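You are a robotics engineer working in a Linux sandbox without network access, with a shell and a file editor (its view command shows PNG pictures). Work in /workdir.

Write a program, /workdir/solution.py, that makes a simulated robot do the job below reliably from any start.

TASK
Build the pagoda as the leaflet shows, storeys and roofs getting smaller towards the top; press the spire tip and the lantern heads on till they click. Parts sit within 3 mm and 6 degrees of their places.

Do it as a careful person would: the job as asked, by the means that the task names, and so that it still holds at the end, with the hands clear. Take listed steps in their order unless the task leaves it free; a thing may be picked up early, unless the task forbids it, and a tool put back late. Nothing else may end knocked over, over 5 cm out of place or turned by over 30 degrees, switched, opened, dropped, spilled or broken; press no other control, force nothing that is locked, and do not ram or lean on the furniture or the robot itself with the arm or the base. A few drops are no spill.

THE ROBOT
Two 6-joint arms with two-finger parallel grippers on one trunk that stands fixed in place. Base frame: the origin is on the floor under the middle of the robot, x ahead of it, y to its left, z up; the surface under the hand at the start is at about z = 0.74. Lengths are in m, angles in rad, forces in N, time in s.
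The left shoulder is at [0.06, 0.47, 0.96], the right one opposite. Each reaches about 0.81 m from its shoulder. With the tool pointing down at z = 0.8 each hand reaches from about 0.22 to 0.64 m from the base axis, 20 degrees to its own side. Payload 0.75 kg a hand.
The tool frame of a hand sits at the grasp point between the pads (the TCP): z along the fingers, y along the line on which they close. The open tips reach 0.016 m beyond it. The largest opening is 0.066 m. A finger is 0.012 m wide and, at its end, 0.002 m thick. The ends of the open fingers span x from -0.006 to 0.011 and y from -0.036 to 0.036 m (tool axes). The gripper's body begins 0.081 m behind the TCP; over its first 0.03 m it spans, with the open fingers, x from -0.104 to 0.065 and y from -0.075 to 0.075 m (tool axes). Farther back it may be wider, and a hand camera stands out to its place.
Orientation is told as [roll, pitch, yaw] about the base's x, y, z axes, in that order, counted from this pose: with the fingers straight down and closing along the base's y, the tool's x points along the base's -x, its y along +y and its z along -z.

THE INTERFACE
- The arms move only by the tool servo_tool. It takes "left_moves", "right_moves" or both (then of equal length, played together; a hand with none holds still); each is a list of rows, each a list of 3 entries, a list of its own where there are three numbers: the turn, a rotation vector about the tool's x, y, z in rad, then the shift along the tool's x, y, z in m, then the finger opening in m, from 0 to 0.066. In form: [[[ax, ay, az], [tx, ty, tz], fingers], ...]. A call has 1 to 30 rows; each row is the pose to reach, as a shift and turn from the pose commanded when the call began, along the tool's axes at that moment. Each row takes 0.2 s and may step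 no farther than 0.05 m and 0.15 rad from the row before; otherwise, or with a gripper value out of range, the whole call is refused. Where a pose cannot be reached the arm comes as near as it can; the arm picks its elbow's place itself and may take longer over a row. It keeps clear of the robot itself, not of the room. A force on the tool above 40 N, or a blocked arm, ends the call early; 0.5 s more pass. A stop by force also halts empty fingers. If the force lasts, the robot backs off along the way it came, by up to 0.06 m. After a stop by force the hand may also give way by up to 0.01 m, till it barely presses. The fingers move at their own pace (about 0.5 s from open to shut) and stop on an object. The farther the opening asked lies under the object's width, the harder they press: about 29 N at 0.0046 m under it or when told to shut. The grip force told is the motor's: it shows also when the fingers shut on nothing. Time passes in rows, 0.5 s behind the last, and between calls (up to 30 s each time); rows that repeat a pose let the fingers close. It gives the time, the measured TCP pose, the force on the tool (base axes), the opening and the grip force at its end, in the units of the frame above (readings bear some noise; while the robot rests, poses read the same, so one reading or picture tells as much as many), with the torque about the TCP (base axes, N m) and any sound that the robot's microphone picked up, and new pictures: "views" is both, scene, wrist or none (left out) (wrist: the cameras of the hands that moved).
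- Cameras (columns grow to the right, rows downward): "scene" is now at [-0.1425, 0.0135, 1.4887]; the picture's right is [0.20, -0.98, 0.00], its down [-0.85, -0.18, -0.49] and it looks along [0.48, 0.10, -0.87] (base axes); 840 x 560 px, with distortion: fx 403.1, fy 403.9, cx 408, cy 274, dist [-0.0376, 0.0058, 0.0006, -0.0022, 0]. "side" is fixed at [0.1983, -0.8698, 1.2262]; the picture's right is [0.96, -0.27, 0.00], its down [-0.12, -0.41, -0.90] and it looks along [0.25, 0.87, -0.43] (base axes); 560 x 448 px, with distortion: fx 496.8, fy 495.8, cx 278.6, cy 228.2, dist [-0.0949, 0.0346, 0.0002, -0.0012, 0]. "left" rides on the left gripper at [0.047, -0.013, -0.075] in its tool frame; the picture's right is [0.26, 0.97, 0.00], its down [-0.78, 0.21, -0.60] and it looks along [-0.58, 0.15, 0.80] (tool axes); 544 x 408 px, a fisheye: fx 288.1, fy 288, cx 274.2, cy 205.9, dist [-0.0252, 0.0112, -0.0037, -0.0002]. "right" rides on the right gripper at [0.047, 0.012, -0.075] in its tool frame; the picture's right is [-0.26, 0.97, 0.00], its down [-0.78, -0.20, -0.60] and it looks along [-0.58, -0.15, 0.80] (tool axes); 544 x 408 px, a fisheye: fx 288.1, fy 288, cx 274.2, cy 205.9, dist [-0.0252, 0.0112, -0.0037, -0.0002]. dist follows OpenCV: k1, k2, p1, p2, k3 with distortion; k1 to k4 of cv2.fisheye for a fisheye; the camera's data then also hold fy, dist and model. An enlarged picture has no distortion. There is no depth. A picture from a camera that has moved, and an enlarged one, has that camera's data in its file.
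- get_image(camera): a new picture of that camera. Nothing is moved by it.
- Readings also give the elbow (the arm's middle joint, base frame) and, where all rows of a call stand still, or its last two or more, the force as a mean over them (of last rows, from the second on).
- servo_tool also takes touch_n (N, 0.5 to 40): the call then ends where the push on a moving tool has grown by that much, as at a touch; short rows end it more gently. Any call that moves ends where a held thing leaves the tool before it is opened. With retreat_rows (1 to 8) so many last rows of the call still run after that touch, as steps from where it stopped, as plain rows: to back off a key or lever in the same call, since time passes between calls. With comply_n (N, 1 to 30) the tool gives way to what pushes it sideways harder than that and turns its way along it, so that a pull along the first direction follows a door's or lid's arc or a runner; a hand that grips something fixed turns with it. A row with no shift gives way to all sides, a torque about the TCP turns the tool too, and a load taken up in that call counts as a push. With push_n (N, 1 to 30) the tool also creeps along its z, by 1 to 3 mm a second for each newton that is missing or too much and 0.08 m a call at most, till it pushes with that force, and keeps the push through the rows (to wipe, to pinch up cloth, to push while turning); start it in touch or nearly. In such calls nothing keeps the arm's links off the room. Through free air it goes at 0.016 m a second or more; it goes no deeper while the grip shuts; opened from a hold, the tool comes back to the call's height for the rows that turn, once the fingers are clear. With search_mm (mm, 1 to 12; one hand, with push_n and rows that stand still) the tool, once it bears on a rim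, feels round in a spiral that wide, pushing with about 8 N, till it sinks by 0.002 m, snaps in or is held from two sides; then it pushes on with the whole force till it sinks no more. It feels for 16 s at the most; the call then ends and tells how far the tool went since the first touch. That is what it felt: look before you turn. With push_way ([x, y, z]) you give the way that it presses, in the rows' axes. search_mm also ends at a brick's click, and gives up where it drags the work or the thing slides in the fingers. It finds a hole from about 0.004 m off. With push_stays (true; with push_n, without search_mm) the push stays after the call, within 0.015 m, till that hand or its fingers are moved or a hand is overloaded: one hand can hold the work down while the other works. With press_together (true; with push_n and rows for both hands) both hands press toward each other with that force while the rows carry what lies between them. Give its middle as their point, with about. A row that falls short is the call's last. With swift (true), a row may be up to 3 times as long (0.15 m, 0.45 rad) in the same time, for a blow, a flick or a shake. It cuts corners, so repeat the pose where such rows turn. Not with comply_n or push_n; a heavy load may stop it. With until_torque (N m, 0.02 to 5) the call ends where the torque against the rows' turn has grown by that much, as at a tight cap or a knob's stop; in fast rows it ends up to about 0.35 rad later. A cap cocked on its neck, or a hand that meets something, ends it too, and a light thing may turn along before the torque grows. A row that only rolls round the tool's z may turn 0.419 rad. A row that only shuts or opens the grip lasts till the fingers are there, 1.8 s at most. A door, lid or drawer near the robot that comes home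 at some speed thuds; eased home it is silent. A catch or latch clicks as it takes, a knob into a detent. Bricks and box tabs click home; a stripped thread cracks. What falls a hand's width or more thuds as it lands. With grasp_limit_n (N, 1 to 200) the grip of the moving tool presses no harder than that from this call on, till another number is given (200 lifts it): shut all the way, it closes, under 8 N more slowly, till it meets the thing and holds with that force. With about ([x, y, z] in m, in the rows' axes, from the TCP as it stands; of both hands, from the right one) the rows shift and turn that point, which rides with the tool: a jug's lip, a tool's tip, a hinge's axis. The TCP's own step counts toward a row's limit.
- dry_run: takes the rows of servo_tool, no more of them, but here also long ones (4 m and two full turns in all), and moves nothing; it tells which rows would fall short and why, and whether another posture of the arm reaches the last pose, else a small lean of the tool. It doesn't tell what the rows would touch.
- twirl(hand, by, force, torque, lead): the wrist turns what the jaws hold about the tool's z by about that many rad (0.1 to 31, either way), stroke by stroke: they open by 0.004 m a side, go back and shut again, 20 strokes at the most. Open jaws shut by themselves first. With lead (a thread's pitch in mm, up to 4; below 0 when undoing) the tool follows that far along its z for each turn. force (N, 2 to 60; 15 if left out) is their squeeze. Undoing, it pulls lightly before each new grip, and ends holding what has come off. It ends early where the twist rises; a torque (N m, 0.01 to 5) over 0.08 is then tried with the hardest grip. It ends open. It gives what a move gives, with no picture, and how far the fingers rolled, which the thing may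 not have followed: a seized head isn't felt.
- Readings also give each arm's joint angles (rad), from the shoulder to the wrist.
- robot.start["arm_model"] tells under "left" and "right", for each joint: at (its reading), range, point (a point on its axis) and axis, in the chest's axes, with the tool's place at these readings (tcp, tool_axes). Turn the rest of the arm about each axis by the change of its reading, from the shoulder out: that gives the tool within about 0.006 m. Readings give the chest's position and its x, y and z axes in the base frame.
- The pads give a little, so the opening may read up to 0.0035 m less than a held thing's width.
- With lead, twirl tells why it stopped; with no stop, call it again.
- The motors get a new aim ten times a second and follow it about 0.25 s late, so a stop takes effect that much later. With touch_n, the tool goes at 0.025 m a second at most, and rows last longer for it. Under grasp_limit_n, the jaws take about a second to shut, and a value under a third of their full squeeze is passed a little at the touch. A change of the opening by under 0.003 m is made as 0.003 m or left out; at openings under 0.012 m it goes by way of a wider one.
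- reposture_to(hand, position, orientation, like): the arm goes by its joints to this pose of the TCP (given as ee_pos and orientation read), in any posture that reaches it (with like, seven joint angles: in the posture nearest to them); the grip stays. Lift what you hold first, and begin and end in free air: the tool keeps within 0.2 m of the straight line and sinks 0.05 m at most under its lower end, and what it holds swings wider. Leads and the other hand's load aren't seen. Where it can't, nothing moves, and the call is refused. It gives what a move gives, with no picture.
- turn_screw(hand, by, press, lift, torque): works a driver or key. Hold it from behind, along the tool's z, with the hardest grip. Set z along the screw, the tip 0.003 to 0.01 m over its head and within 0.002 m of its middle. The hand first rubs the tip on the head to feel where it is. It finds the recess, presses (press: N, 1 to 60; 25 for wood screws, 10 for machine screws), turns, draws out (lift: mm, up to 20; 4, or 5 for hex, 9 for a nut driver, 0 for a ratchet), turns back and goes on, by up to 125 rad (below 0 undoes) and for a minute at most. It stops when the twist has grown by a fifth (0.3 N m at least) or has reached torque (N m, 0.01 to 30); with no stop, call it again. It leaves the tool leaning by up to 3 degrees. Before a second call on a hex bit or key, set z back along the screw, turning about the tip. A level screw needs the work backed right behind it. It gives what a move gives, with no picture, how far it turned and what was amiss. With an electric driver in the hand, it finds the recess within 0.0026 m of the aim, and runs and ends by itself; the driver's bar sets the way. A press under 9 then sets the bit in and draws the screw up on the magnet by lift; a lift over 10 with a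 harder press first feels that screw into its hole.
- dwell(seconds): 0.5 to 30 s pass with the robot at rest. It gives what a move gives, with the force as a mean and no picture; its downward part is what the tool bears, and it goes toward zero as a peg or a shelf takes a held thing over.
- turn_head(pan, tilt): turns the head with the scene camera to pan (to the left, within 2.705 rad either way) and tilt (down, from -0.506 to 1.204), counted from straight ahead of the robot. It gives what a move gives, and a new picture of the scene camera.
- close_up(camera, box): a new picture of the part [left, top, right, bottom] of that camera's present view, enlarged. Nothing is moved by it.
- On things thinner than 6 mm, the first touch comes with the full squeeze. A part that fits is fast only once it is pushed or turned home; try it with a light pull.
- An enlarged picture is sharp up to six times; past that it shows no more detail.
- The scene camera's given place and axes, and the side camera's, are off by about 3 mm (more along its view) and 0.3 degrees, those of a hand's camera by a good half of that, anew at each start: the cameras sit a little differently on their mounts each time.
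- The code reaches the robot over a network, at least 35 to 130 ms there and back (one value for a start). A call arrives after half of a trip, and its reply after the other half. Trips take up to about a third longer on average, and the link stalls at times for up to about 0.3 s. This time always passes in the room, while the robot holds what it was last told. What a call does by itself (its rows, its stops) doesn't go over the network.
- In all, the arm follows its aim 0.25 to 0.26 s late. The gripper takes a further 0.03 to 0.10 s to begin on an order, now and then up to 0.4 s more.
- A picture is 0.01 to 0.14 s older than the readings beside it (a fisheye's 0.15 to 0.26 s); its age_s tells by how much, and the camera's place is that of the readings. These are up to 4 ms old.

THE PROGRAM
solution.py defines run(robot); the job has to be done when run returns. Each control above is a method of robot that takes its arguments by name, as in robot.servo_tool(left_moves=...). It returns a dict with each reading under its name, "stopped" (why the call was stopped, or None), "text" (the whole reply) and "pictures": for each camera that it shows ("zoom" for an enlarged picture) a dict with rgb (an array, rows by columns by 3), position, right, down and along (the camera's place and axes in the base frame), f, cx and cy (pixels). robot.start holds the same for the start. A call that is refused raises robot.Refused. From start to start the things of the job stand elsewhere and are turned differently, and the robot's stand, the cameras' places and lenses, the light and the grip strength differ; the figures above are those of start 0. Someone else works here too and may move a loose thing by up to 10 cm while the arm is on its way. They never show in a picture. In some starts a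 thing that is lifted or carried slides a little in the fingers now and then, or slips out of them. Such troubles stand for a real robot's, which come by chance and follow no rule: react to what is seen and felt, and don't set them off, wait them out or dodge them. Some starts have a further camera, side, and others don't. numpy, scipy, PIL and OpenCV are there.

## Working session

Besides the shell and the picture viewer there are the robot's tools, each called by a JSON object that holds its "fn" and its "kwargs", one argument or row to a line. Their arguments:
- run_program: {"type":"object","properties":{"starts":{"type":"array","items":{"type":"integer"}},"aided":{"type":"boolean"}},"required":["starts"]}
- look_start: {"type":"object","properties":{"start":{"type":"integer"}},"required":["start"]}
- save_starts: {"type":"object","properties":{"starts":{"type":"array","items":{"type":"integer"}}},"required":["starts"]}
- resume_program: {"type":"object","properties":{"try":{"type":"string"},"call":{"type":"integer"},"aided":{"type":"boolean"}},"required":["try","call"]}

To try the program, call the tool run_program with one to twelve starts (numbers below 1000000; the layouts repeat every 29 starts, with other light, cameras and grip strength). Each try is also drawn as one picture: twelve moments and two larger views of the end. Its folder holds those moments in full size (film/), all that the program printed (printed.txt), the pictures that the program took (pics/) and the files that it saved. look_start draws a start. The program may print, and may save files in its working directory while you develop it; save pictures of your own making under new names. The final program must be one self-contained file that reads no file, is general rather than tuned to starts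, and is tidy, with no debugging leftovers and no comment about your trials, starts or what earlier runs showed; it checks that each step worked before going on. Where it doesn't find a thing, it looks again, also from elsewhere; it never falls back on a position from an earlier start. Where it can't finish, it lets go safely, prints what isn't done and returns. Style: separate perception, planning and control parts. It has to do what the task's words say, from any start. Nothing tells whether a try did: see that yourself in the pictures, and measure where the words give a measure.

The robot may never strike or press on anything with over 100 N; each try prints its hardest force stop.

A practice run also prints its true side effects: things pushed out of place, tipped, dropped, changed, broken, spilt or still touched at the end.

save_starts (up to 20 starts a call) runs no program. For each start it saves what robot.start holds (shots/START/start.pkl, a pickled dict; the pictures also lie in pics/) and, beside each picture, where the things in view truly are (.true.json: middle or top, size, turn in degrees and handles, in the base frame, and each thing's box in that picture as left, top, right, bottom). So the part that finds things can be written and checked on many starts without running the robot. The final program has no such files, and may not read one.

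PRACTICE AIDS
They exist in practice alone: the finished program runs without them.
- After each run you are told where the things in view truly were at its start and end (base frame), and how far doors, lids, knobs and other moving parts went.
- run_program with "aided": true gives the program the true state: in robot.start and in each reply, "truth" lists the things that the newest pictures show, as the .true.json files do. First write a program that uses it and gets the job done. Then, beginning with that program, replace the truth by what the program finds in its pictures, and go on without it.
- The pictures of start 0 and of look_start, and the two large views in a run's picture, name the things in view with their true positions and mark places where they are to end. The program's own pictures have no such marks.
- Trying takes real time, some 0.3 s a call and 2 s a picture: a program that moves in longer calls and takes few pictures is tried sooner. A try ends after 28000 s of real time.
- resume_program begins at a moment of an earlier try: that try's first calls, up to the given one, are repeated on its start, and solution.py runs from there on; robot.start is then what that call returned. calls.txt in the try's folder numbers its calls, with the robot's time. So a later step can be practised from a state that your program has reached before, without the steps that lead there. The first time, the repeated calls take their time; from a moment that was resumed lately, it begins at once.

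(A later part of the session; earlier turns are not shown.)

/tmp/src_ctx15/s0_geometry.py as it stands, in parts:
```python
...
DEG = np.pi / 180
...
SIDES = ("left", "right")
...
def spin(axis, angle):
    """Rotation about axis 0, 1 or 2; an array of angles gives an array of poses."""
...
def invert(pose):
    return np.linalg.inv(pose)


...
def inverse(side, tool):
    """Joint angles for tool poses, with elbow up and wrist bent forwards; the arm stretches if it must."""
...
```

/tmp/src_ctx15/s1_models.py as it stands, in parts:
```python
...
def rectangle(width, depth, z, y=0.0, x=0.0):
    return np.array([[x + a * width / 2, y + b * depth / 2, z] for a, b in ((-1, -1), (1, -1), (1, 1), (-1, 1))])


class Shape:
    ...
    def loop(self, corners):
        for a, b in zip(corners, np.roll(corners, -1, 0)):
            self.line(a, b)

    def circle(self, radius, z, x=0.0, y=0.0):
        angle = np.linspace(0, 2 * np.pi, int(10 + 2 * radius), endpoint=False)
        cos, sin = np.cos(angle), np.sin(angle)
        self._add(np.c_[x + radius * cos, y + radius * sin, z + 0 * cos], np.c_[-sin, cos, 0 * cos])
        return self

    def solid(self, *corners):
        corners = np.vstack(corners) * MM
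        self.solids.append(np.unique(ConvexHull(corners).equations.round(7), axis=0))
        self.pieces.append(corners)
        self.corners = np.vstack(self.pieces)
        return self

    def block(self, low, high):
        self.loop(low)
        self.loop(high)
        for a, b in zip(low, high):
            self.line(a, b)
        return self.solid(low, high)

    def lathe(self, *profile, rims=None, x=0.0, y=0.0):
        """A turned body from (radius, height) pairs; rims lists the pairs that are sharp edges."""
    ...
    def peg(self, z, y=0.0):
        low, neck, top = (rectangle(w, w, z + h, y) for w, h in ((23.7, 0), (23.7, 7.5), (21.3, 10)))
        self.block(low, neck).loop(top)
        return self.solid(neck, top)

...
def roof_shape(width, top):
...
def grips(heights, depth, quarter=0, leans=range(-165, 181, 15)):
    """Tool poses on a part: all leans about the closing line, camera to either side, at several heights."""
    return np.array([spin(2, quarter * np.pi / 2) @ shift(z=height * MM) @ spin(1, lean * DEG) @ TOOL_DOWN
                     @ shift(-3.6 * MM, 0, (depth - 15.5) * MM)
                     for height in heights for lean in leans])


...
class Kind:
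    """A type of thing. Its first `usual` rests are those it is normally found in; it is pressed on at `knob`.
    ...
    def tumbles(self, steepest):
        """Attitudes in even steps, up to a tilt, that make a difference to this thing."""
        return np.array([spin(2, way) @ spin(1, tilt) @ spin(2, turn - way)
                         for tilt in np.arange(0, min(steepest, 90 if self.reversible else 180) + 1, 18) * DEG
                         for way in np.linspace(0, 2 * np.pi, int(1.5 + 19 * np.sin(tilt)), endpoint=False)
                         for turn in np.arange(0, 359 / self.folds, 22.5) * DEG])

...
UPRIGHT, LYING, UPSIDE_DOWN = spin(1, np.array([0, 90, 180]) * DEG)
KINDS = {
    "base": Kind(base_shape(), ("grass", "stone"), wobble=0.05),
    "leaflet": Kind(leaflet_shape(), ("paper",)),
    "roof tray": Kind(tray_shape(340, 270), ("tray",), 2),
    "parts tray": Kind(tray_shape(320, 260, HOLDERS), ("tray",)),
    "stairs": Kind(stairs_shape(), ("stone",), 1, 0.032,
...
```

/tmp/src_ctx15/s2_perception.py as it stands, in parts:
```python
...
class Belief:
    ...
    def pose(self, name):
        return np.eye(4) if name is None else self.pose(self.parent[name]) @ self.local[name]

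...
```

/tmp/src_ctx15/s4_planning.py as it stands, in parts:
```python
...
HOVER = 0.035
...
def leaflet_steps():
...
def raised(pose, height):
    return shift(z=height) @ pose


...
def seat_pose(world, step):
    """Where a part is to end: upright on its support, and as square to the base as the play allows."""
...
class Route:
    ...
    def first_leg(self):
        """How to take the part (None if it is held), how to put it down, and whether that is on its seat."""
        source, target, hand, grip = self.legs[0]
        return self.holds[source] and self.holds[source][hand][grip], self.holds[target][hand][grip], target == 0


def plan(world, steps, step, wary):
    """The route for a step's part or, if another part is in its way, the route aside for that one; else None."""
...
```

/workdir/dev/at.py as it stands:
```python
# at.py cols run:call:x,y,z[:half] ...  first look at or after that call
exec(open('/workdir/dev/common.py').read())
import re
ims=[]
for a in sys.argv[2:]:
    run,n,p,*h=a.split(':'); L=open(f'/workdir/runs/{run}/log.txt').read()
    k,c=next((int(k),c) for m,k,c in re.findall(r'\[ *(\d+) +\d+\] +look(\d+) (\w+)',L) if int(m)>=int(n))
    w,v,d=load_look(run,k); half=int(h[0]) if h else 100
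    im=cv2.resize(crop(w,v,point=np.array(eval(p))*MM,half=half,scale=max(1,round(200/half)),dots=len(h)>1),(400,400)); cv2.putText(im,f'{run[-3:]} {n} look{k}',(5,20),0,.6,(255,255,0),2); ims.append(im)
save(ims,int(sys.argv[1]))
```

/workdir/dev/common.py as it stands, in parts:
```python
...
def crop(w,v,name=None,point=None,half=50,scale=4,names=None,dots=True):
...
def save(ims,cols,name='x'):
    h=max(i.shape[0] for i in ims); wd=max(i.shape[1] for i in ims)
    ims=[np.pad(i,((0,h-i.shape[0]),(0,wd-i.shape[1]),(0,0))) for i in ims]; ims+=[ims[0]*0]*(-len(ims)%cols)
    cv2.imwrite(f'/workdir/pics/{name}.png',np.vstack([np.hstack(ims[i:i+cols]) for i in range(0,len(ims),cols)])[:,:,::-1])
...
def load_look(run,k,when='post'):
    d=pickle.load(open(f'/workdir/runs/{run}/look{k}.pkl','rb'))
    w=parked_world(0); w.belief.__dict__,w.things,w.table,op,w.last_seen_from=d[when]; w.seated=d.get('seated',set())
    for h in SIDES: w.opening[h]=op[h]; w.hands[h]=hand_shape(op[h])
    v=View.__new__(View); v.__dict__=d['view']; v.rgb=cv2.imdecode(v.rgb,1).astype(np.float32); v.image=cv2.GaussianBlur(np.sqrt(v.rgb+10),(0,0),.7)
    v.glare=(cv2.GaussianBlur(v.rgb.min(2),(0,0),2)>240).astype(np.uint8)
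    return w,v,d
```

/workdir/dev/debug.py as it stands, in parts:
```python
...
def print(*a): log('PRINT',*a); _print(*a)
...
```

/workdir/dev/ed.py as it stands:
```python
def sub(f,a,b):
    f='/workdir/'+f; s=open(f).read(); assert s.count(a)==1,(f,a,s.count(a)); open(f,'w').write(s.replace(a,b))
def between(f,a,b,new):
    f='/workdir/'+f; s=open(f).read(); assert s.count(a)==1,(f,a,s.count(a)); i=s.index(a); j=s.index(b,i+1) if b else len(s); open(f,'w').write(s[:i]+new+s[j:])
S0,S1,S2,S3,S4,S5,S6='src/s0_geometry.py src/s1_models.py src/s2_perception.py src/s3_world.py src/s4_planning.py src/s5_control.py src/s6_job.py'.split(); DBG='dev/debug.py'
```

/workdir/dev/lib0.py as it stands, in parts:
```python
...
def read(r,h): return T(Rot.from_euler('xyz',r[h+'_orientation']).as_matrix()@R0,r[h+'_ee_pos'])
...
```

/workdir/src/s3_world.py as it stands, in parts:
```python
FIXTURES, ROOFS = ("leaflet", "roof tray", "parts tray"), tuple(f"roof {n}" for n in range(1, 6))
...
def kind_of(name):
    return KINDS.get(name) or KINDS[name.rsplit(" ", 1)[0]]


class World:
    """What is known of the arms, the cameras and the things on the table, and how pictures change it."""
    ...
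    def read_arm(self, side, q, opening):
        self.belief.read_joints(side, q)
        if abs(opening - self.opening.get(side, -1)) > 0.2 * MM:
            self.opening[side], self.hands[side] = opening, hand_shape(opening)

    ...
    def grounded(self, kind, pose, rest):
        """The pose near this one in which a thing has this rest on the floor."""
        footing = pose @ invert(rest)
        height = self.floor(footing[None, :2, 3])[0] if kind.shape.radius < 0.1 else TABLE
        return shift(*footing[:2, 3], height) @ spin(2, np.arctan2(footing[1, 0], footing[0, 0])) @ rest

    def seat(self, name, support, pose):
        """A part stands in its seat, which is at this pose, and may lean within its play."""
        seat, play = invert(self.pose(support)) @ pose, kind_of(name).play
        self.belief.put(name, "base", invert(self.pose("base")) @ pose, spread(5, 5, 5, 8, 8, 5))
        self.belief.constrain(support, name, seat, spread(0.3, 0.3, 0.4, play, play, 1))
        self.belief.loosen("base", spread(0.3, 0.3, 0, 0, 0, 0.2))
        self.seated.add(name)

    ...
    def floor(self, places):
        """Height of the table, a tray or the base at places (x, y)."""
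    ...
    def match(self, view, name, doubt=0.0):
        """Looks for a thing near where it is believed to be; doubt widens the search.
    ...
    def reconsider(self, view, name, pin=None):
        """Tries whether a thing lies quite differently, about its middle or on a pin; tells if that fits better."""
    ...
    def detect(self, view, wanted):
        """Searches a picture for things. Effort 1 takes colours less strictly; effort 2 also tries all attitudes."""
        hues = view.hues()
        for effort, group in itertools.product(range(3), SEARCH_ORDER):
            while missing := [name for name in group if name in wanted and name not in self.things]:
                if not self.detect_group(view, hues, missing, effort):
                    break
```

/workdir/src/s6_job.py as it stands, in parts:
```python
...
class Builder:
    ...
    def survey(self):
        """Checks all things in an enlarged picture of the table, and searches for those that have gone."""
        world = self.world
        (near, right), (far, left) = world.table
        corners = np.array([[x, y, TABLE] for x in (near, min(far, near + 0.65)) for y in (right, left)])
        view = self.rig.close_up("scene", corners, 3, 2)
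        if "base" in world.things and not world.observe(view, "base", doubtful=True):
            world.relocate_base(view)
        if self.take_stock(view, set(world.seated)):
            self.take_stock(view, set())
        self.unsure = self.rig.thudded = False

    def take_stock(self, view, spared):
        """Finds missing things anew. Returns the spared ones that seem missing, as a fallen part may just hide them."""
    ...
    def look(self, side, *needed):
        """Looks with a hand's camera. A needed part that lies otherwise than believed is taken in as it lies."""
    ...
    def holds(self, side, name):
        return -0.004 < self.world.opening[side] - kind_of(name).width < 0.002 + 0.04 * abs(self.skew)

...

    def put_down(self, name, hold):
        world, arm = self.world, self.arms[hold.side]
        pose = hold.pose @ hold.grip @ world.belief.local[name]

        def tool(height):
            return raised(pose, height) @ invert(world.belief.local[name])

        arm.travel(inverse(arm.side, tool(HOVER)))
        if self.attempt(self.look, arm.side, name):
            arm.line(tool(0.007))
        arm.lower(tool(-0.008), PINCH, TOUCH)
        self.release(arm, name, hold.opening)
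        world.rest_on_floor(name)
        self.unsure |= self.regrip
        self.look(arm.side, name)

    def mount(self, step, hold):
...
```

```bash
cd /workdir; grep -n "look[0-9]* scene" runs/042_start211/log.txt | cut -c1-100 | sed -n 1,20p; OMP_NUM_THREADS=1 python dev/at.py 2 042_start211:305:420,270,800:200 042_start211:305:420,270,800:200:d
```

```text
1:[  13    33]   look1 scene f1621 0.1s x1: base 0.89/354/1.8/s3, leaflet 0.97/57/3.7/s11  
13:[  50   197]   look6 scene f1608 0.6s x1: parts tray 0.91/492/0.2/s0, base 0.90/354/0.3/s0, roof 
14:[  50   197]   look7 scene f1608 0.6s x1: parts tray 0.91/492/0.1/s0, base 0.90/354/0.2/s0, roof 
26:[  79   256]   look11 scene f1612 0.6s x1: parts tray 0.91/492/0.1/s0, base 0.88/354/0.3/s0, roof
35:[  99   314]   look14 scene f1610 0.6s x1: parts tray 0.90/492/0.1/s0, base 0.90/346/0.4/s0, roof
43:[ 118   352]   look17 scene f1607 0.7s x1: parts tray 0.90/492/0.2/s0, base 0.90/346/0.5/s0, roof
88:[ 233   586]   look34 scene f1603 0.7s x1: parts tray 0.89/492/0.2/s0, roof tray 0.95/251/0.2/s1,
115:[ 308   750]   look43 scene f1603 0.6s x1: parts tray 0.90/492/0.1/s0, roof tray 0.93/253/0.2/s1
117:[ 308   760]   look44 scene f1603 0.7s x1: parts tray 0.90/492/0.1/s0, roof tray 0.93/252/0.2/s1
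118:[ 308   762]   look45 scene f1603 0.6s x1: parts tray 0.90/492/0.1/s0, roof tray 0.94/251/0.2/s0
119:[ 308   763]   look46 scene f1603 0.6s x1: parts tray 0.90/492/0.1/s0, base 0.72/278/0.4/s0, roo
120:[ 308   764]   look47 scene f1603 0.6s x1: parts tray 0.90/492/0.1/s0, base 0.57/346/0.4/s0, roo
137:[ 344  1347]   look60 scene f1601 0.7s x1: parts tray 0.91/492/0.1/s0, base 0.58/346/0.3/s0, roo
154:[ 380  2012]   look73 scene f1601 0.6s x1: parts tray 0.91/492/0.1/s0, base 0.58/346/0.3/s0, roo
157:[ 388  2082]   look74 scene f1601 0.6s x1: parts tray 0.91/492/0.1/s0, base 0.58/346/0.4/s0, roo
```

View /workdir/pics/x.png

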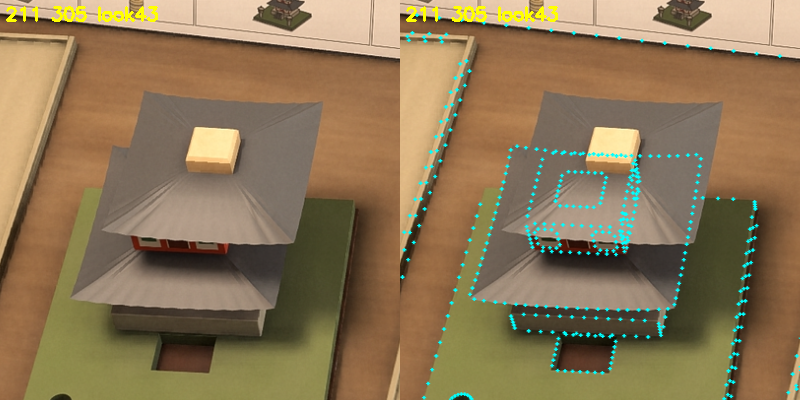

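```bash
cd /workdir; cp -r src /tmp/src_ctx16a; cat > /tmp/e1.py <<'EOF'
exec(open('/workdir/dev/ed.py').read())
between(S1,"    def peg(self, z, y=0.0):","    @property\n    def centre",'''    def peg(self, *heights, y=0.0):
        foot, neck, end = (rectangle(width, width, z, y) for width, z in zip((23.7, 23.7, 21.3), heights))
        self.block(foot, neck).loop(end)
        return self.solid(neck, end)

''')
EOF
cat dev/ed.py; cat dev/t2.py; cat dev/sim.py; cat dev/ng.py; cat src/s5_control.py
```

```text
def sub(f,a,b):
    f='/workdir/'+f; s=open(f).read(); assert s.count(a)==1,(f,a,s.count(a)); open(f,'w').write(s.replace(a,b))
def between(f,a,b,new):
    f='/workdir/'+f; s=open(f).read(); assert s.count(a)==1,(f,a,s.count(a)); i=s.index(a); j=s.index(b,i+1) if b else len(s); open(f,'w').write(s[:i]+new+s[j:])
S0,S1,S2,S3,S4,S5,S6='src/s0_geometry.py src/s1_models.py src/s2_perception.py src/s3_world.py src/s4_planning.py src/s5_control.py src/s6_job.py'.split(); DBG='dev/debug.py'
# t2.py gain run... : first survey offline
exec(open('/workdir/dev/common.py').read())
oe=World.enter
def enter(s,view,name,*a):
    oe(s,view,name,*a); m=s.match(view,name)[0]; t=np.degrees(np.arccos(np.clip(s.pose(name)[2,2],-1,1)))
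    if (m and m.support<.68) or (t>8 and name!='tip'): s.scores[name]=(round(float(m.support),2) if m else 0,round(t))
World.enter=enter
gain=np.array(eval(sys.argv[1]),float)
for r in sys.argv[2:]:
    w,v,d=load_look(r,1,'post'); t0=time.process_time()
    if (gain!=1).any():
        v2=View('scene',dict(rgb=(v.rgb*gain).clip(0,255),f=1,cx=0,cy=0)); v.rgb,v.image,v.glare=v2.rgb,v2.image,v2.glare
    w.things&={'base','leaflet'}
    w.detect(v,EVERYTHING)
    ref=f'/tmp/ref_{r}.pkl'; P={n:spot(w.pose(n),kind_of(n).shape.centre) for n in w.things}; diff={}
    if os.path.exists(ref):
        R=pickle.load(open(ref,'rb'))
        diff={n:round(e*1e3) for n in P if (e:=min([norm(P[n]-R[m]) for m in R if kind_of(m) is kind_of(n)],default=9))>.004}
    elif (gain==1).all(): pickle.dump(P,open(ref,'wb'))
    print(r,round(time.process_time()-t0),'clip %.2f'%(v.rgb.max(2)>250).mean(),'missing',[n for n in EVERYTHING if n not in w.things],w.scores,'DIFF' if diff else '',diff or '',flush=True)
    cv2.imwrite(f'/tmp/d_{r}.png',overlay(w,v)[:,:,::-1])
# sim.py run/state ... : ideal execution of the plan
__name__='x'
exec(open('/workdir/dev/ng.py').read())
np.seterr(all='ignore')
ROUTES=[]; _ri=Route.__init__
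def ri(s,*a,**k): _ri(s,*a,**k); ROUTES.append(len(s.holds))
Route.__init__=ri
def sim(w,only=None):
    steps=leaflet_steps(); out=[]
    for h in SIDES: w.read_arm(h,PARKED[h],.066)
    for st in steps:
        if st.part not in w.things: out.append(st.part+' MISSING'); w.things.add(st.part)
        elif not w.mounted(st.part) and (only is None or st.part.startswith(only)):
            txt=''; t=time.process_time(); ROUTES.clear(); cost=None
            for it in range(10):
                r=plan(w,steps,st,False)
                if r is None: txt+=' NONE!!!'; break
                take,put,last=r.first_leg(); cost=cost or r.cost
                if take:
                    T=take.pose@take.grip; w.read_arm(take.side,inverse(take.side,T),kind_of(r.name).width)
                    w.belief.put(r.name,take.side+' hand',invert(take.grip),np.eye(6)*1e-6)
                    txt+=' '+(f'<{r.name}>' if r.aside else '')+take.side[0].upper()+'%.0f'%np.degrees(np.arccos(min(1,-T[2,2])))+('s' if r.skew else '')
                else:
                    T=put.pose@put.grip; txt+='-%.0f'%np.degrees(np.arccos(min(1,-T[2,2])))
                    w.belief.put(r.name,None,put.pose,np.eye(6)*1e-6); w.read_arm(put.side,PARKED[put.side],.066)
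                    if last: break
                    w.rest_on_floor(r.name)
            else: txt+=' LOOP!!!'
            t=time.process_time()-t
            if only or '!' in txt or '<' in txt or 's' in txt or cost>12 or t>8 or txt.count('-')>2 or st.part in('spire','tip'): out.append(f'{st.part}{txt} c{cost or 0:.0f} {t:.0f}s k{max(ROUTES)}')
        w.seat(st.part,st.support,seat_pose(w,st))
        if st.clicks and not pressing_holds(w,st): out.append(st.part+' NO PRESS!!!')
    return out
if len(sys.argv)>1 and sys.argv[0].endswith('sim.py'):
  for a in sys.argv[1:]:
    run,n=a.split(':'); print(int(run.split('start')[1])%29,'; '.join(sim(load_state(run,n))),flush=True)
# ng.py run state part : why no grip
exec(open('/workdir/dev/common.py').read())
def load_state(run,n):
    snap,arms,views,more=pickle.load(open(glob.glob(f'/workdir/runs/{run}')[0]+f'/state{n}.pkl','rb'))
    w=parked_world(0); w.belief.__dict__,w.things,w.table,op,w.last_seen_from=snap
    for h in SIDES: w.opening[h]=op[h]; w.hands[h]=hand_shape(op[h])
    return w
if __name__=='__main__':
    w=load_state(sys.argv[1],sys.argv[2]); name=sys.argv[3].replace('_',' ')
    step=[s for s in leaflet_steps() if s.part==name][0]
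    t=time.time(); r=Route(w,step); print('cost',r.cost,r.legs,time.time()-t)
    P=w.pose(name); print(name,P[:3,3],np.degrees(np.arctan2(P[1,0],P[0,0])),'base',w.pose('base')[:3,3])
    for n in sorted(w.things):
        d=norm(w.pose(n)[:2,3]-P[:2,3])
        if d<.15: print('  near',n,d.round(3),w.pose(n)[:3,3],np.degrees(np.arctan2(w.pose(n)[1,0],w.pose(n)[0,0])).round())
    for st in (0,1):
        pose=r.poses[st]; lift=r.lifts.get(st,HOVER); pc=r.posture_costs(pose[None],lift)[0]
        print('state',st,'final',r.costs[st].min(1),'posture',pc.min((1,2)))
        names=['table']+[n for n in w.things if n!=name]+['self','body']
        for hand,side in enumerate(SIDES):
            idx=np.argsort(pc[hand].ravel())[:6]
            for i in idx:
                c=pc[hand].ravel()[i]
                if not np.isfinite(c): break
                T=pose@r.local.reshape(-1,4,4)[i]
                out=[]
                for o in (11,6):
                    g=gaps(w,side,inverse(side,T[None]),hand_probes(min(r.kind.width+o*MM,.066)),[name],[(r.kind.shape,pose)])[0]
                    out.append({n:round(x*1e3,1) for n,x in zip(names,g) if x<.004})
                print('   ',side,round(float(c),1),'lean',np.degrees(np.arccos(-T[2,2])).round(),inverse(side,T).round(2),out)
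# ======================================================================================================
# Control
# ======================================================================================================

# How far each joint stays behind its aim after turning forwards, and backwards; refined while the arm works.
USUAL_LAG = np.array([[-5, 7, 4, -3, -3, -4], [5, 35, 14, 3, 2, 4]]) * 1e-3
STICKING = np.array([1.5, 1.0, 2.0, 3.0, 2.5, 4.0]) * 1e-3
RUN_UPS = np.array(list(itertools.product((-1, 1), repeat=6))) * np.array([8, 12, 10, 16, 18, 16]) * 1e-3
JOINT_STIFFNESS = np.array([70.0, 265.0, 227.0, 45.0, 65.0, 20.0])
STEERING = np.array([0.05, 0.15, 0.15, 1.0, 1.0, 0.0])  # small corrections are left to the wrist, which sticks least
# Forces: a touch, one that sets a part square, the most that a grip holds against, the most that is used.
TOUCH, SQUARING, SLIPPING, HARDEST = 5.5, 14.0, 12.5, 33.0


class Trouble(Exception):
    """Something isn't as believed. The cure is to back off and look again."""


def read_pose(reply, side):
    pose = shift(*reply[f"{side}_ee_pos"])
    pose[:3, :3] = Rotation.from_euler("xyz", reply[f"{side}_orientation"]).as_matrix()
    return pose @ TOOL_DOWN


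class Arm:
    """Moves one arm. Its joints stick, so each is aimed beyond its goal by the lag it has in that direction."""

    def __init__(self, rig, side):
        self.rig, self.side, self.world = rig, side, rig.world
        self.aim, self.grip = self.reading, 0.066
        self.lags, self.backwards = USUAL_LAG.copy(), np.zeros(6, int)

    @property
    def reading(self):
        return self.world.belief.readings[self.side]

    @property
    def tool(self):
        return self.world.pose(f"{self.side} hand")

    @property
    def force(self):
        """How hard the tool presses down; about 2 N of it are the joints' friction."""
        return self.rig.forces[self.side][2]

    @property
    def lag(self):
        return self.lags[self.backwards, range(6)]

    def reading_for(self, tool):
        belief = self.world.belief
        return inverse(self.side, tool @ invert(belief.local[f"{self.side} hand"])) - belief.offsets[self.side]

    def jacobian(self, point):
        return arm_jacobian(self.side, self.reading + self.world.belief.offsets[self.side], spot(self.tool, point))

    def error(self, goal, point):
        """The way from the tool to a goal, for a point on the tool, in the base's axes."""
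        return np.r_[spot(goal, point) - spot(self.tool, point), untwist(goal @ invert(self.tool))[3:]]

    def send(self, aims, grips=(), rests=2):
        """Plays joint aims, then finger openings, then rows at rest."""
        aims = list(densify(self.side, [self.aim, *aims], 0.035, 0.12)[1:])
        rows = [(aim, self.grip) for aim in aims] + [((aims or [self.aim])[-1], grip) for grip in grips]
        rows += rows[-1:] * rests
        for first in range(0, len(rows), 24):
            chunk, origin = rows[first:first + 24], invert(forward(self.side, self.aim))
            steps = [untwist(origin @ forward(self.side, aim)).tolist() for aim, _ in chunk]
            moves = [[step[3:], step[:3], float(grip)] for step, (_, grip) in zip(steps, chunk)]
            reply = self.rig.call("servo_tool", views="none", **{f"{self.side}_moves": moves})
            self.aim, self.grip = chunk[-1]
            self.heed(reply)

    def set_aim(self, aim):
        """A short move by the joints, which is more exact than rows are."""
        pose = forward(self.side, aim) @ TOOL_DOWN
        reply = self.rig.call("reposture_to", hand=self.side, position=pose[:3, 3].tolist(),
                              orientation=Rotation.from_matrix(pose[:3, :3]).as_euler("xyz").tolist(),
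                              like=self.rig.joint_angles[self.side])
        self.aim = aim
        self.heed(reply)

    def heed(self, reply):
        """A stop is trouble, unless it only tells that empty fingers have come off something they pressed on."""
        reason = reply["stopped"] or "out of reach" * ("out of reach" in reply["text"])
        if reason:
            self.aim = self.reading
            if self.world.held(self.side) or "left the tool" not in reason:
                raise Trouble(f"the {self.side} arm was stopped: {reason}")

    def aims_along(self, path):
        """Aims that lead through joint readings; a joint that turns back first takes up its slack."""
        aims, before, moved = [], self.reading, np.zeros(6, bool)
        for goal in path:
            moving = abs(goal - before) > STICKING
            self.backwards = np.where(moving, goal < before, self.backwards)
            if not aims:
                aims.append(self.aim + 0.8 * moving * (before - self.lag - self.aim))
            before, moved = np.where(moving, goal, before), moved | moving
            aims.append(np.where(moved, before - self.lag, self.aim))
        return aims

    def travel(self, goal):
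        """Goes to joint angles by a way that is clear."""
        way = transit(self.world, self.side, goal, self.grip)
        if way is None:
            raise Trouble(f"the {self.side} arm has no clear way")
        self.send(self.aims_along(self.reading_for(forward(self.side, densify(self.side, way, 0.03, 0.1)[1:]))))

    def line(self, *goals, stride=0.008):
        """Goes in straight lines."""
        poses = [self.tool]
        for goal in goals:
            start = poses[-1]
            way = untwist(invert(start) @ goal)
            count = int(max(norm(way[:3]) / stride, norm(way[3:]) / 0.05)) + 1
            poses += [start @ twist(way * (k + 1) / count) for k in range(count)]
        self.send(self.aims_along(self.reading_for(np.array(poses[1:]))))

    def fingers(self, *openings):
        self.send([], openings, rests=1)

    def step(self, goal, learning=0.0):
        """A short move to joint readings; in free air it can teach the lags."""
        moving = abs(goal - self.reading) > STICKING
        self.set_aim(self.aims_along([goal])[-1])
        if learning and self.force > 2 * TOUCH:
            raise Trouble(f"the {self.side} hand has met something")
        self.lags[self.backwards, range(6)] += learning * moving * (self.reading - goal)
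        self.lags = np.clip(self.lags, USUAL_LAG - 0.025, USUAL_LAG + 0.025)

    def approach(self, goal, point, onward, leeway):
        """Brings a point on the tool to its goal, ready to go on in the direction onward.

        Joints that slide come to rest more evenly than joints that are nudged, so each trial takes a run-up.
        The first stops short, as the lags aren't known yet. A tool that has overshot isn't drawn back.
        """
        target, short = (self.reading_for(shift(*-way * onward) @ goal) for way in (0, 0.003))
        astray = norm(RUN_UPS @ self.jacobian(point)[:3].T - 0.009 * onward, axis=1)
        run_up = RUN_UPS[np.argmin(astray + 1.3 * np.maximum(0, np.sign(RUN_UPS) * (short - target)).sum(1))]
        self.step(short - run_up, 0.5)
        self.step(short, 0.9)
        for trial in range(6):
            if trial or norm(np.cross(self.error(goal, point)[:3], onward)) > 1.5 * leeway[0]:
                self.step(target - run_up, 0.5)
            self.step(target, 0.5)
            error = self.error(goal, point)
            if (abs(error) < leeway * (1 + 0.25 * trial)).all() or error[:3] @ onward < -0.002:
                break

    def bear_down(self, goal, point, force):
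        """Adds this much downward force at a point on the tool, and steers that point over its goal."""
        reach, aside = self.jacobian(point)[:3], self.error(goal, point)[:3] * [1, 1, 0]
        steering = STEERING * (np.linalg.pinv(reach * STEERING) @ aside) * min(0.6, 2 * MM / norm(aside))
        self.set_aim(self.aim + steering - force * reach[2] / JOINT_STIFFNESS)

    def lower(self, goal, point, firm, stride=0.004):
        """Goes down to the goal in short steps, or until something bears a firm push. Tells how far above it ends."""
        height, stuck = -self.error(goal, point)[2], 0
        while height > 1.2 * MM and stuck < 7 and self.force < firm + (0 if stuck else 4):
            if self.force > TOUCH:
                self.bear_down(goal, point, 2.5)
            else:
                self.step(self.reading_for(raised(goal, max(height - stride, 0) - stuck * MM)))
            before, height = height, -self.error(goal, point)[2]
            stuck = stuck + 1 if before - height < MM else 0
        return height

    def press(self, goal, point, most):
        """Pushes down towards the goal, harder and harder until it clicks, then on to set the part square.

        The push grows only while the point is over its goal. It ends if the point slips aside or sinks too deep.
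        """
        held_firm, nearest = 0, np.inf
        for _ in range(40):
            error, clicked = self.error(goal, point), self.rig.task in self.rig.clicked
            aside, firm = norm(error[:2]), self.force > (SQUARING if clicked else most)
            held_firm, nearest = held_firm + firm, min(nearest, aside)
            if held_firm > 2 or aside > nearest + 0.005 or error[2] > 0.003 * clicked:
                break
            self.bear_down(goal, point, 0.0 if firm or aside > 1.2 * MM else 3.0)
        for _ in range(8):
            if self.force > 1.5 * TOUCH:
                self.bear_down(goal, point, -min(0.4 * self.force, 7.0))

    def relax(self):
        """Takes the load off the joints without moving."""
        self.set_aim(self.reading - self.lags.mean(0))


class Rig:
    """The robot, with the world as its readings and pictures tell it. A click counts for the part named by task."""

    def __init__(self, robot):
        self.robot, start = robot, robot.start
        self.joint_angles, self.forces = {}, {}
        self.task, self.clicked, self.thudded = None, set(), False
        self.world = World({side: (read_pose(start, side), given_pose(start["pictures"][side])) for side in SIDES})
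        self.take(start)
        self.arms = {side: Arm(self, side) for side in SIDES}
        self.views = {side: View(side, start["pictures"][side]) for side in SIDES}

    def take(self, reply):
        for side in SIDES:
            if f"{side}_ee_pos" in reply:
                self.world.read_arm(side, inverse(side, read_pose(reply, side)), reply[f"{side}_grip_width"])
                self.joint_angles[side] = list(reply[f"{side}_joint angles"])
                self.forces[side] = reply[f"{side}_ft_force"]
        heard = reply["text"].partition("heard:")[2].partition("\n")[0]
        if "click" in heard or "snap" in heard:
            self.clicked.add(self.task)
        self.thudded |= "thud" in heard
        return reply

    def call(self, control, **arguments):
        try:
            return self.take(getattr(self.robot, control)(**arguments))
        except self.robot.Refused as refusal:
            raise Trouble(f"{control} was refused: {refusal}") from refusal

    def picture(self, camera):
        self.views[camera] = View(camera, self.call("get_image", camera=camera)["pictures"][camera])
        return self.views[camera]

    def close_up(self, camera, points, columns=1, rows=1):
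        """An enlarged picture, in so many tiles, of the part of a camera's view that holds these points."""
        wide = self.views[camera]
        pixels = np.clip(wide.pixels(apply(invert(self.world.pose(camera)), points)), 0, wide.size)
        low, high, count = pixels.min(0), pixels.max(0), np.array([columns, rows])
        aspect = np.array([1.0, 2 / 3 if camera == "scene" else 1.0])
        size = np.minimum(aspect * max(100, (((high - low) / count + 12) / aspect).max()), wide.size)
        tiles = []
        for index in itertools.product(range(columns), range(rows)):
            corner = np.clip(low + (high - low) * (np.array(index) + 0.5) / count - size / 2, 0, wide.size - size)
            box = [int(value) for value in np.r_[corner, corner + size]]
            tiles.append(self.call("close_up", camera=camera, box=box)["pictures"]["zoom"])
        return View(camera, mosaic(tiles))
```

```bash
cd /workdir; cat >> /tmp/e1.py <<'EOF'
sub(S1,".peg(30, 25)",".peg(30, 37.5, 40, y=25)")
sub(S1,'''    shape.solid(rectangle(width - 1, width - 1, 8), rectangle(width - 1, width - 1, 11.5), rectangle(23, 23, 21.5))
    shape.solid(rectangle(23.7, 23.7, 0), rectangle(23.7, 23.7, 8))
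    if top:
        shape.lathe((12, 22), (12, 38)).circle(4.3, 38)
        return shape
    return shape.peg(22)
''','''    shape.solid(*[rectangle(side, side, z) for side, z in ((width - 14, 8), (width - 1, 11.5), (23, 21.5))])
    shape.peg(8, 2, 0)
    return shape.lathe((12, 22), (12, 38)).circle(4.3, 38) if top else shape.peg(22, 29.5, 32)
''')
sub(S1,"    A fit with less support than `faintest` isn't believed, and none is tried at a tilt beyond `steepest`.\n","    A fit with less support than `faintest` isn't believed.\n")
sub(S1,"    steepest: float = 180.0\n","")
between(S1,'    KINDS[f"roof {level + 1}"]',None,'''    KINDS[f"roof {level + 1}"] = Kind(roof_shape(112 - 10 * level, level == 4), ("slate",), 4, 0.0237,
                                      np.vstack([grips((31.5,), 6) if level == 4 else grips((27.5, 29, 30.5), 3.5),
                                                 grips((0.7, 2), 3.5, leans=range(120, 241, 15))]),
                                      (UPRIGHT, UPSIDE_DOWN, ON_EDGE), wobble=2.5)


''')
sub(S1,"UPRIGHT, LYING, UPSIDE_DOWN = spin(1, np.array([0, 90, 180]) * DEG)","UPRIGHT, ON_EDGE, LYING, UPSIDE_DOWN = spin(1, np.array([0, 75, 90, 180]) * DEG)")
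sub(S3,"kind.tumbles(kind.steepest if loose else 54)","kind.tumbles(180 if loose else 54)")
sub(S3,"        least = (0.6, 0.55, 0.45)[effort]\n","        least = ((0.75, 0.75, 0.45) if kind_of(missing[0]).folds == 4 else (0.6, 0.55, 0.45))[effort]\n")
EOF
python /tmp/e1.py; tail -c 300 src/s1_models.py | cat -A | tail -4; tail -c 100 /tmp/src_ctx16a/s1_models.py | cat -A
cat > /tmp/t1.py <<'EOF'
exec(open('/workdir/dev/common.py').read())
oe=World.enter
def enter(s,view,name,*a):
    oe(s,view,name,*a); m=s.match(view,name)[0]; t=np.degrees(np.arccos(np.clip(s.pose(name)[2,2],-1,1)))
    print('  enter',name,(s.pose(name)[:3,3]*1e3).round(),'tilt',round(t),m and round(float(m.support),2))
World.enter=enter
ims=[]
for a in sys.argv[1:]:
    run,k,name=a.split(':'); name=name.replace('_',' ')
    w,v,d=load_look(run,int(k)); t=time.process_time(); print(a)
    if v.camera=='scene':
        w.things-={name}; w.detect(v,[name])
    else: print(w.reconsider(v,name))
    print('  ',round(time.process_time()-t),'s')
    if name in w.things: ims.append(cv2.resize(crop(w,v,name,half=110 if v.camera=='scene' else 140,scale=3),(500,500),interpolation=cv2.INTER_AREA))
save(ims,3)
EOF
dev/lg.sh 042_start220 170 'PRINT|INJECT|PICK|MOUNT|SEARCH|ENTER|RECONS|SURVEY|seat' | head -48; grep  "look[0-9]* scene" runs/042_start220/log.txt | cut -c1-30 | tr '\n' ' '
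```

```text
                                                 grips((0.7, 2), 3.5, leans=range(120, 241, 15))]),$
                                      (UPRIGHT, UPSIDE_DOWN, ON_EDGE), wobble=2.5)$
$
$
else grips((27.5, 29, 30.5), 3.5), wobble=2.5,$
                                      steepest=54)$
$
$
[  13   108] SURVEY missing [] 31s
[  13   108] PICK storey 1 right [513. -46. 769.] lean15 o66 q[ 0.7   1.07  0.8   0.19  1.07 -0.75] 
[  40   184] PICK storey 1 left [492. -44. 765.] lean30 o66 q[-0.8   1.13  0.76 -0.34  0.81 -2.45] 
[  57   212] MOUNT storey 1 left [409. 252. 791.] lean30 o66 q[-0.46  0.78  1.39 -0.2   1.47 -0.34] 
[  76   246]   seat storey 1 [0.3 -0.3 0.9] tilt 0.7 truth err None
[  76   246] PICK roof 1 left [519. 444. 786.] lean0 o35 q[-0.06  0.62  1.61 -0.    0.92 -0.06] 
[  89   268] INJECT drop roof 1 [413 253 821] off 13
[  89   268] PRINT Trouble: injected drop.
[ 100   287]   ENTER roof 1 scene [450 270 769] tilt 3 0.56
[ 100   288]   ENTER roof 1 scene [409 252 814] tilt 5 0.89
[ 100   288]   RECONSIDERED roof 1 scene [409 252 814] tilt 3 -> 5 0.89
[ 100   289] SURVEY missing [] 8s
[ 100   289] PICK roof 1 left [409. 252. 842.] lean5 o48 q[-0.57  0.34  1.89  0.05  0.83 -0.55] 
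[ 112   317] MOUNT roof 1 left [404. 253. 830.] lean0 o35 q[-0.56  0.39  1.84 -0.    0.91 -0.51] 
[ 130   348]   seat roof 1 [0.1 -0.1 0.4] tilt 0.4 truth err None
[ 130   348] PICK storey 2 left [429.  99. 768.] lean0 o62 q[-0.79  0.84  1.25 -0.    1.05 -0.79] 
[ 145   375] INJECT drop storey 2 [385 256 842] off 14
[ 145   375] PRINT Trouble: injected drop.
[ 156   406]   ENTER storey 2 scene [330 313 766] tilt 0 0.97
[ 156   406] SURVEY missing [] 16s
[ 156   406] PICK storey 2 left [334. 312. 777.] lean0 o66 q[-0.52  0.32  2.24 -0.    0.58 -0.24] 
[ 168   447] MOUNT storey 2 left [402. 253. 831.] lean1 o62 q[-0.56  0.39  1.84 -0.01  0.92 -0.51] 
[ 183   475]   seat storey 2 [-0.1 0.6 -0.6] tilt 0.8 truth err None
[ 183   475] PICK roof 2 left [325. 438. 786.] lean0 o35 q[-0.12  0.19  2.42 -0.    0.54  0.06] 
[ 196   499] INJECT drop roof 2 [395 254 855] off 1
[ 196   499] PRINT Trouble: injected drop.
[ 207   516]   ENTER roof 2 scene [493 208 758] tilt 3 0.63
[ 207   516] SURVEY missing [] 2s
[ 207   516] PICK roof 2 left [498. 208. 784.] lean3 o48 q[-0.52  0.79  1.28 -0.05  1.11 -0.42] 
[ 210   528]   ENTER roof 2 left [492 208 757] tilt 12 0.87
[ 210   528]   RECONSIDERED roof 2 left [492 208 757] tilt 3 -> 12 0.87
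[ 210   528] PICK roof 2 left [501. 208. 782.] lean12 o48 q[-0.5   0.91  1.07 -0.09  1.34 -0.42] 
[ 226   566] MOUNT roof 2 left [402. 253. 867.] lean0 o35 q[-0.56  0.32  1.81 -0.    1.01 -0.51] 
[ 227   569] PRINT Trouble: the left arm was stopped: stopped in row 6 (left hand): the held thing left the tool; the commanded pose is now the measured one.
[ 238   587]   ENTER roof 2 scene [556 205 758] tilt 0 0.90
[ 238   587] SURVEY missing [] 3s
[ 238   588] PICK roof 2 left [557. 208. 784.] lean0 o48 q[-0.48  0.95  0.96 -0.01  1.23 -1.87] 
[ 251   613] MOUNT roof 2 left [402. 253. 867.] lean0 o35 q[-0.56  0.32  1.81 -0.    1.01 -0.51] 
[ 270   651]   seat roof 2 [-0.7 -0.5 -0.1] tilt 0.6 truth err None
[ 270   651] PICK storey 3 left [419.  14. 767.] lean15 o57 q[-0.98  0.94  1.06  0.26  1.    2.04] 
[ 291   681] SURVEY missing [] 2s
[ 291   681] MOUNT storey 3 left [404. 253. 868.] lean15 o57 q[-0.51  0.46  1.59 -0.12  1.32 -0.41] 
[ 310   721]   seat storey 3 [0.5 0.0 -0.4] tilt 0.6 truth err None
[ 310   721] PICK roof 3 left [521. 589. 786.] lean1 o35 q[ 0.25  0.66  1.53 -0.01  0.94  0.34] 
[ 323   743] INJECT drop roof 3 [402 270 898] off 19
[ 323   743] PRINT Trouble: injected drop.
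[ 334   759]   ENTER roof 3 scene [413 371 757] tilt 6 0.70
[ 334   759] SURVEY missing [] 3s
[  13    35]   look1 scene f15 [ 100   283]   look13 scene f1 [ 100   289]   look14 scene f1 [ 156   391]   look22 scene f1 [ 207   515]   look30 scene f1 [ 238   586]   look34 scene f1 [ 291   680]   look42 scene f1 [ 334   757]   look50 scene f1 [ 394   871]   look59 scene f1 [ 394   877]   look60 scene f1 [ 394   877]   look61 scene f1 [ 394   878]   look62 scene f1 [ 394   879]   look63 scene f1 [ 394   880]   look64 scene f1 [ 394   880]   look65 scene f1 [ 413  1110]   look70 scene f1 [ 413  1111]   look71 scene f1 [ 413  1112]   look72 scene f1 [ 413  1113]   look73 scene f1 [ 428  1393]   look76 scene f1 [ 428  1394]   look77 scene f1 [ 468  1735]   look85 scene f1 [ 468  1736]   look86 scene f1 [ 494  1896]   look90 scene f1 [ 494  1897]   look91 scene f1 [ 519  2010]   look95 scene f1 [ 687  2543]   look133 scene f [ 743  2895]   look156 scene f [ 751  2947]   look157 scene f 
```

```bash
cd /workdir; OMP_NUM_THREADS=1 python /tmp/t1.py 042_start226:40:roof_2 042_start211:43:roof_2 042_start220:13:roof_1 042_start220:30:roof_2 042_start220:50:roof_3 042_start226:41:roof_2
```

```text
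042_start226:40:roof_2
  enter roof 2 [601.  67. 772.] tilt 180 0.91
   27 s
042_start211:43:roof_2
  enter roof 2 [406. 250. 835.] tilt 1 0.87
   23 s
042_start220:13:roof_1
  enter roof 1 [410. 252. 798.] tilt 5 0.89
   25 s
042_start220:30:roof_2
  enter roof 2 [482. 206. 750.] tilt 12 0.89
   22 s
042_start220:50:roof_3
  enter roof 3 [411. 370. 772.] tilt 180 0.9
   23 s
042_start226:41:roof_2
  enter roof 2 [602.  68. 773.] tilt 180 0.9
True
   3 s
```

View /workdir/pics/x.png

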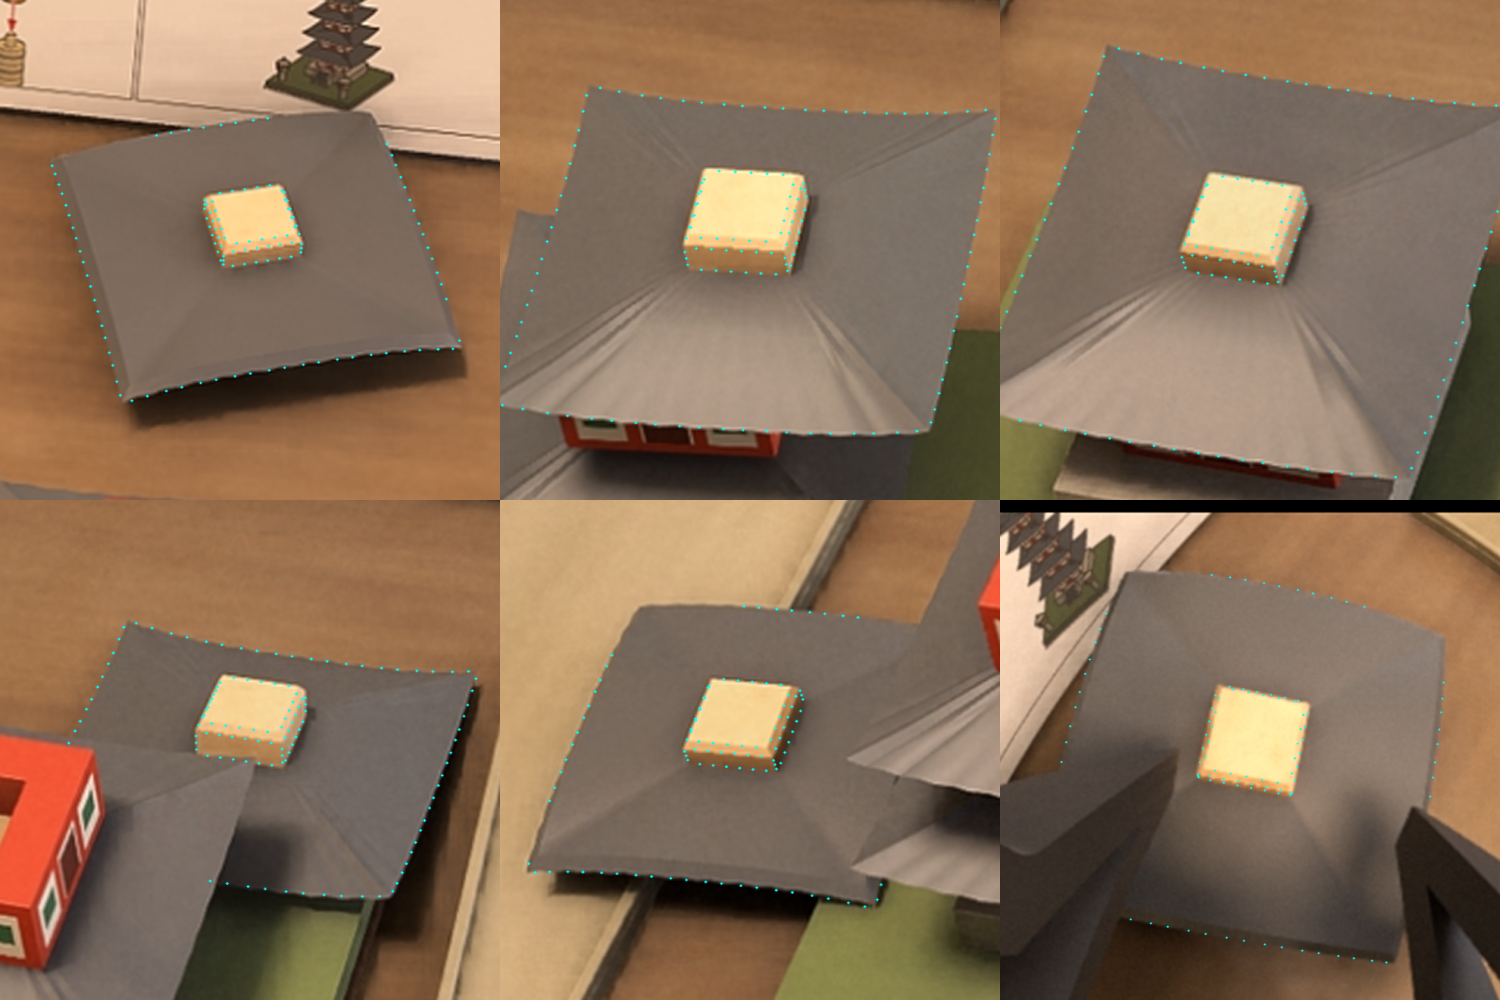

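```bash
cd /workdir; grep -h "look[0-9]* scene" runs/04[01]_*/log.txt | grep -oE "(roof|storey) [1-5] 0\.[0-9]+" | awk '{k=$1" "$2; n[k]++; if($3<0.8) l[k]++; if($3<0.85) m[k]++} END{for(k in n) print k,n[k],m[k]+0,l[k]+0}' | sort
cat > /tmp/e2.py <<'EOF'
exec(open('/workdir/dev/ed.py').read())
sub(S3,"(0.75, 0.75, 0.45) if","(0.8, 0.8, 0.45) if")
sub(S6,'''        if self.take_stock(view, set(world.seated)):
''','''        if self.take_stock(view, set(world.seated)) and self.tried <= world.things:
''')
sub(S6,'''        self.unsure |= self.regrip
        self.look(arm.side, name)
''','''        topples = name in ROOFS and pose[2, 2] < 0.5
        self.unsure |= self.regrip or topples
        if not topples:
            self.look(arm.side, name)
''')
sub(S6,'''    def put_down(self, name, hold):
''','''    def put_down(self, name, hold):
        """Sets the held part on the floor. A roof that is stood on its edge topples onto its foot."""
''')
EOF
python /tmp/e2.py
cat > /tmp/t3.py <<'EOF'
exec(open('/workdir/dev/common.py').read())
np.seterr(all='ignore')
for a in sys.argv[1:]:
    run,k,name=a.split(':'); name=name.replace('_',' ')
    w,v,d=load_look(run,int(k)); kind=kind_of(name)
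    P=w.pose(name); w.belief.put(name,None,w.grounded(kind,P,kind.rests[0])@kind.rests[1],np.eye(6)*1e-6)
    steps=leaflet_steps(); st=[s for s in steps if s.part==name][0]
    for s in steps[5:steps.index(st)]: w.things.add(s.part); w.seat(s.part,s.support,seat_pose(w,s))
    for it in range(2):
        t=time.process_time(); r=plan(w,steps,st,it==0)
        if not r: print(a,'NONE',round(time.process_time()-t)); break
        print(a,'cost %.1f'%r.cost,round(time.process_time()-t),'s',len(r.holds),r.name,r.skew)
        for s0,s1,h,g in r.legs:
            o=[]
            for s_ in (s0,s1):
                if r.holds[s_]:
                    H=r.holds[s_][h][g]; T=H.pose@H.grip
                    o.append(f'{(H.pose[:3,3]*1e3).round()} tilt{np.degrees(np.arccos(np.clip(H.pose[2,2],-1,1))):.0f} lean{np.degrees(np.arccos(min(1,-T[2,2]))):.0f} xz{T[2,0]:.2f}')
            print('    ',SIDES[h],' -> '.join(o))
        take,put,last=r.first_leg()
        if take:
            w.read_arm(take.side,inverse(take.side,raised(take.pose@take.grip,HOVER)),kind.width); w.belief.put(r.name,take.side+' hand',invert(take.grip),np.eye(6)*1e-6)
EOF
OMP_NUM_THREADS=1 python /tmp/t3.py 042_start226:40:roof_2 042_start220:50:roof_3 042_start220:50:roof_5 042_start220:50:roof_4
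```

```text
roof 1 63 15 0
roof 2 62 11 8
roof 3 64 11 6
roof 4 62 11 3
roof 5 61 8 1
storey 1 29 0 0
storey 2 36 1 1
storey 3 35 0 0
storey 4 46 2 0
storey 5 64 2 2
042_start226:40:roof_2 NONE 234
042_start220:50:roof_3 NONE 9
042_start220:50:roof_5 NONE 31
042_start220:50:roof_4 NONE 56
```

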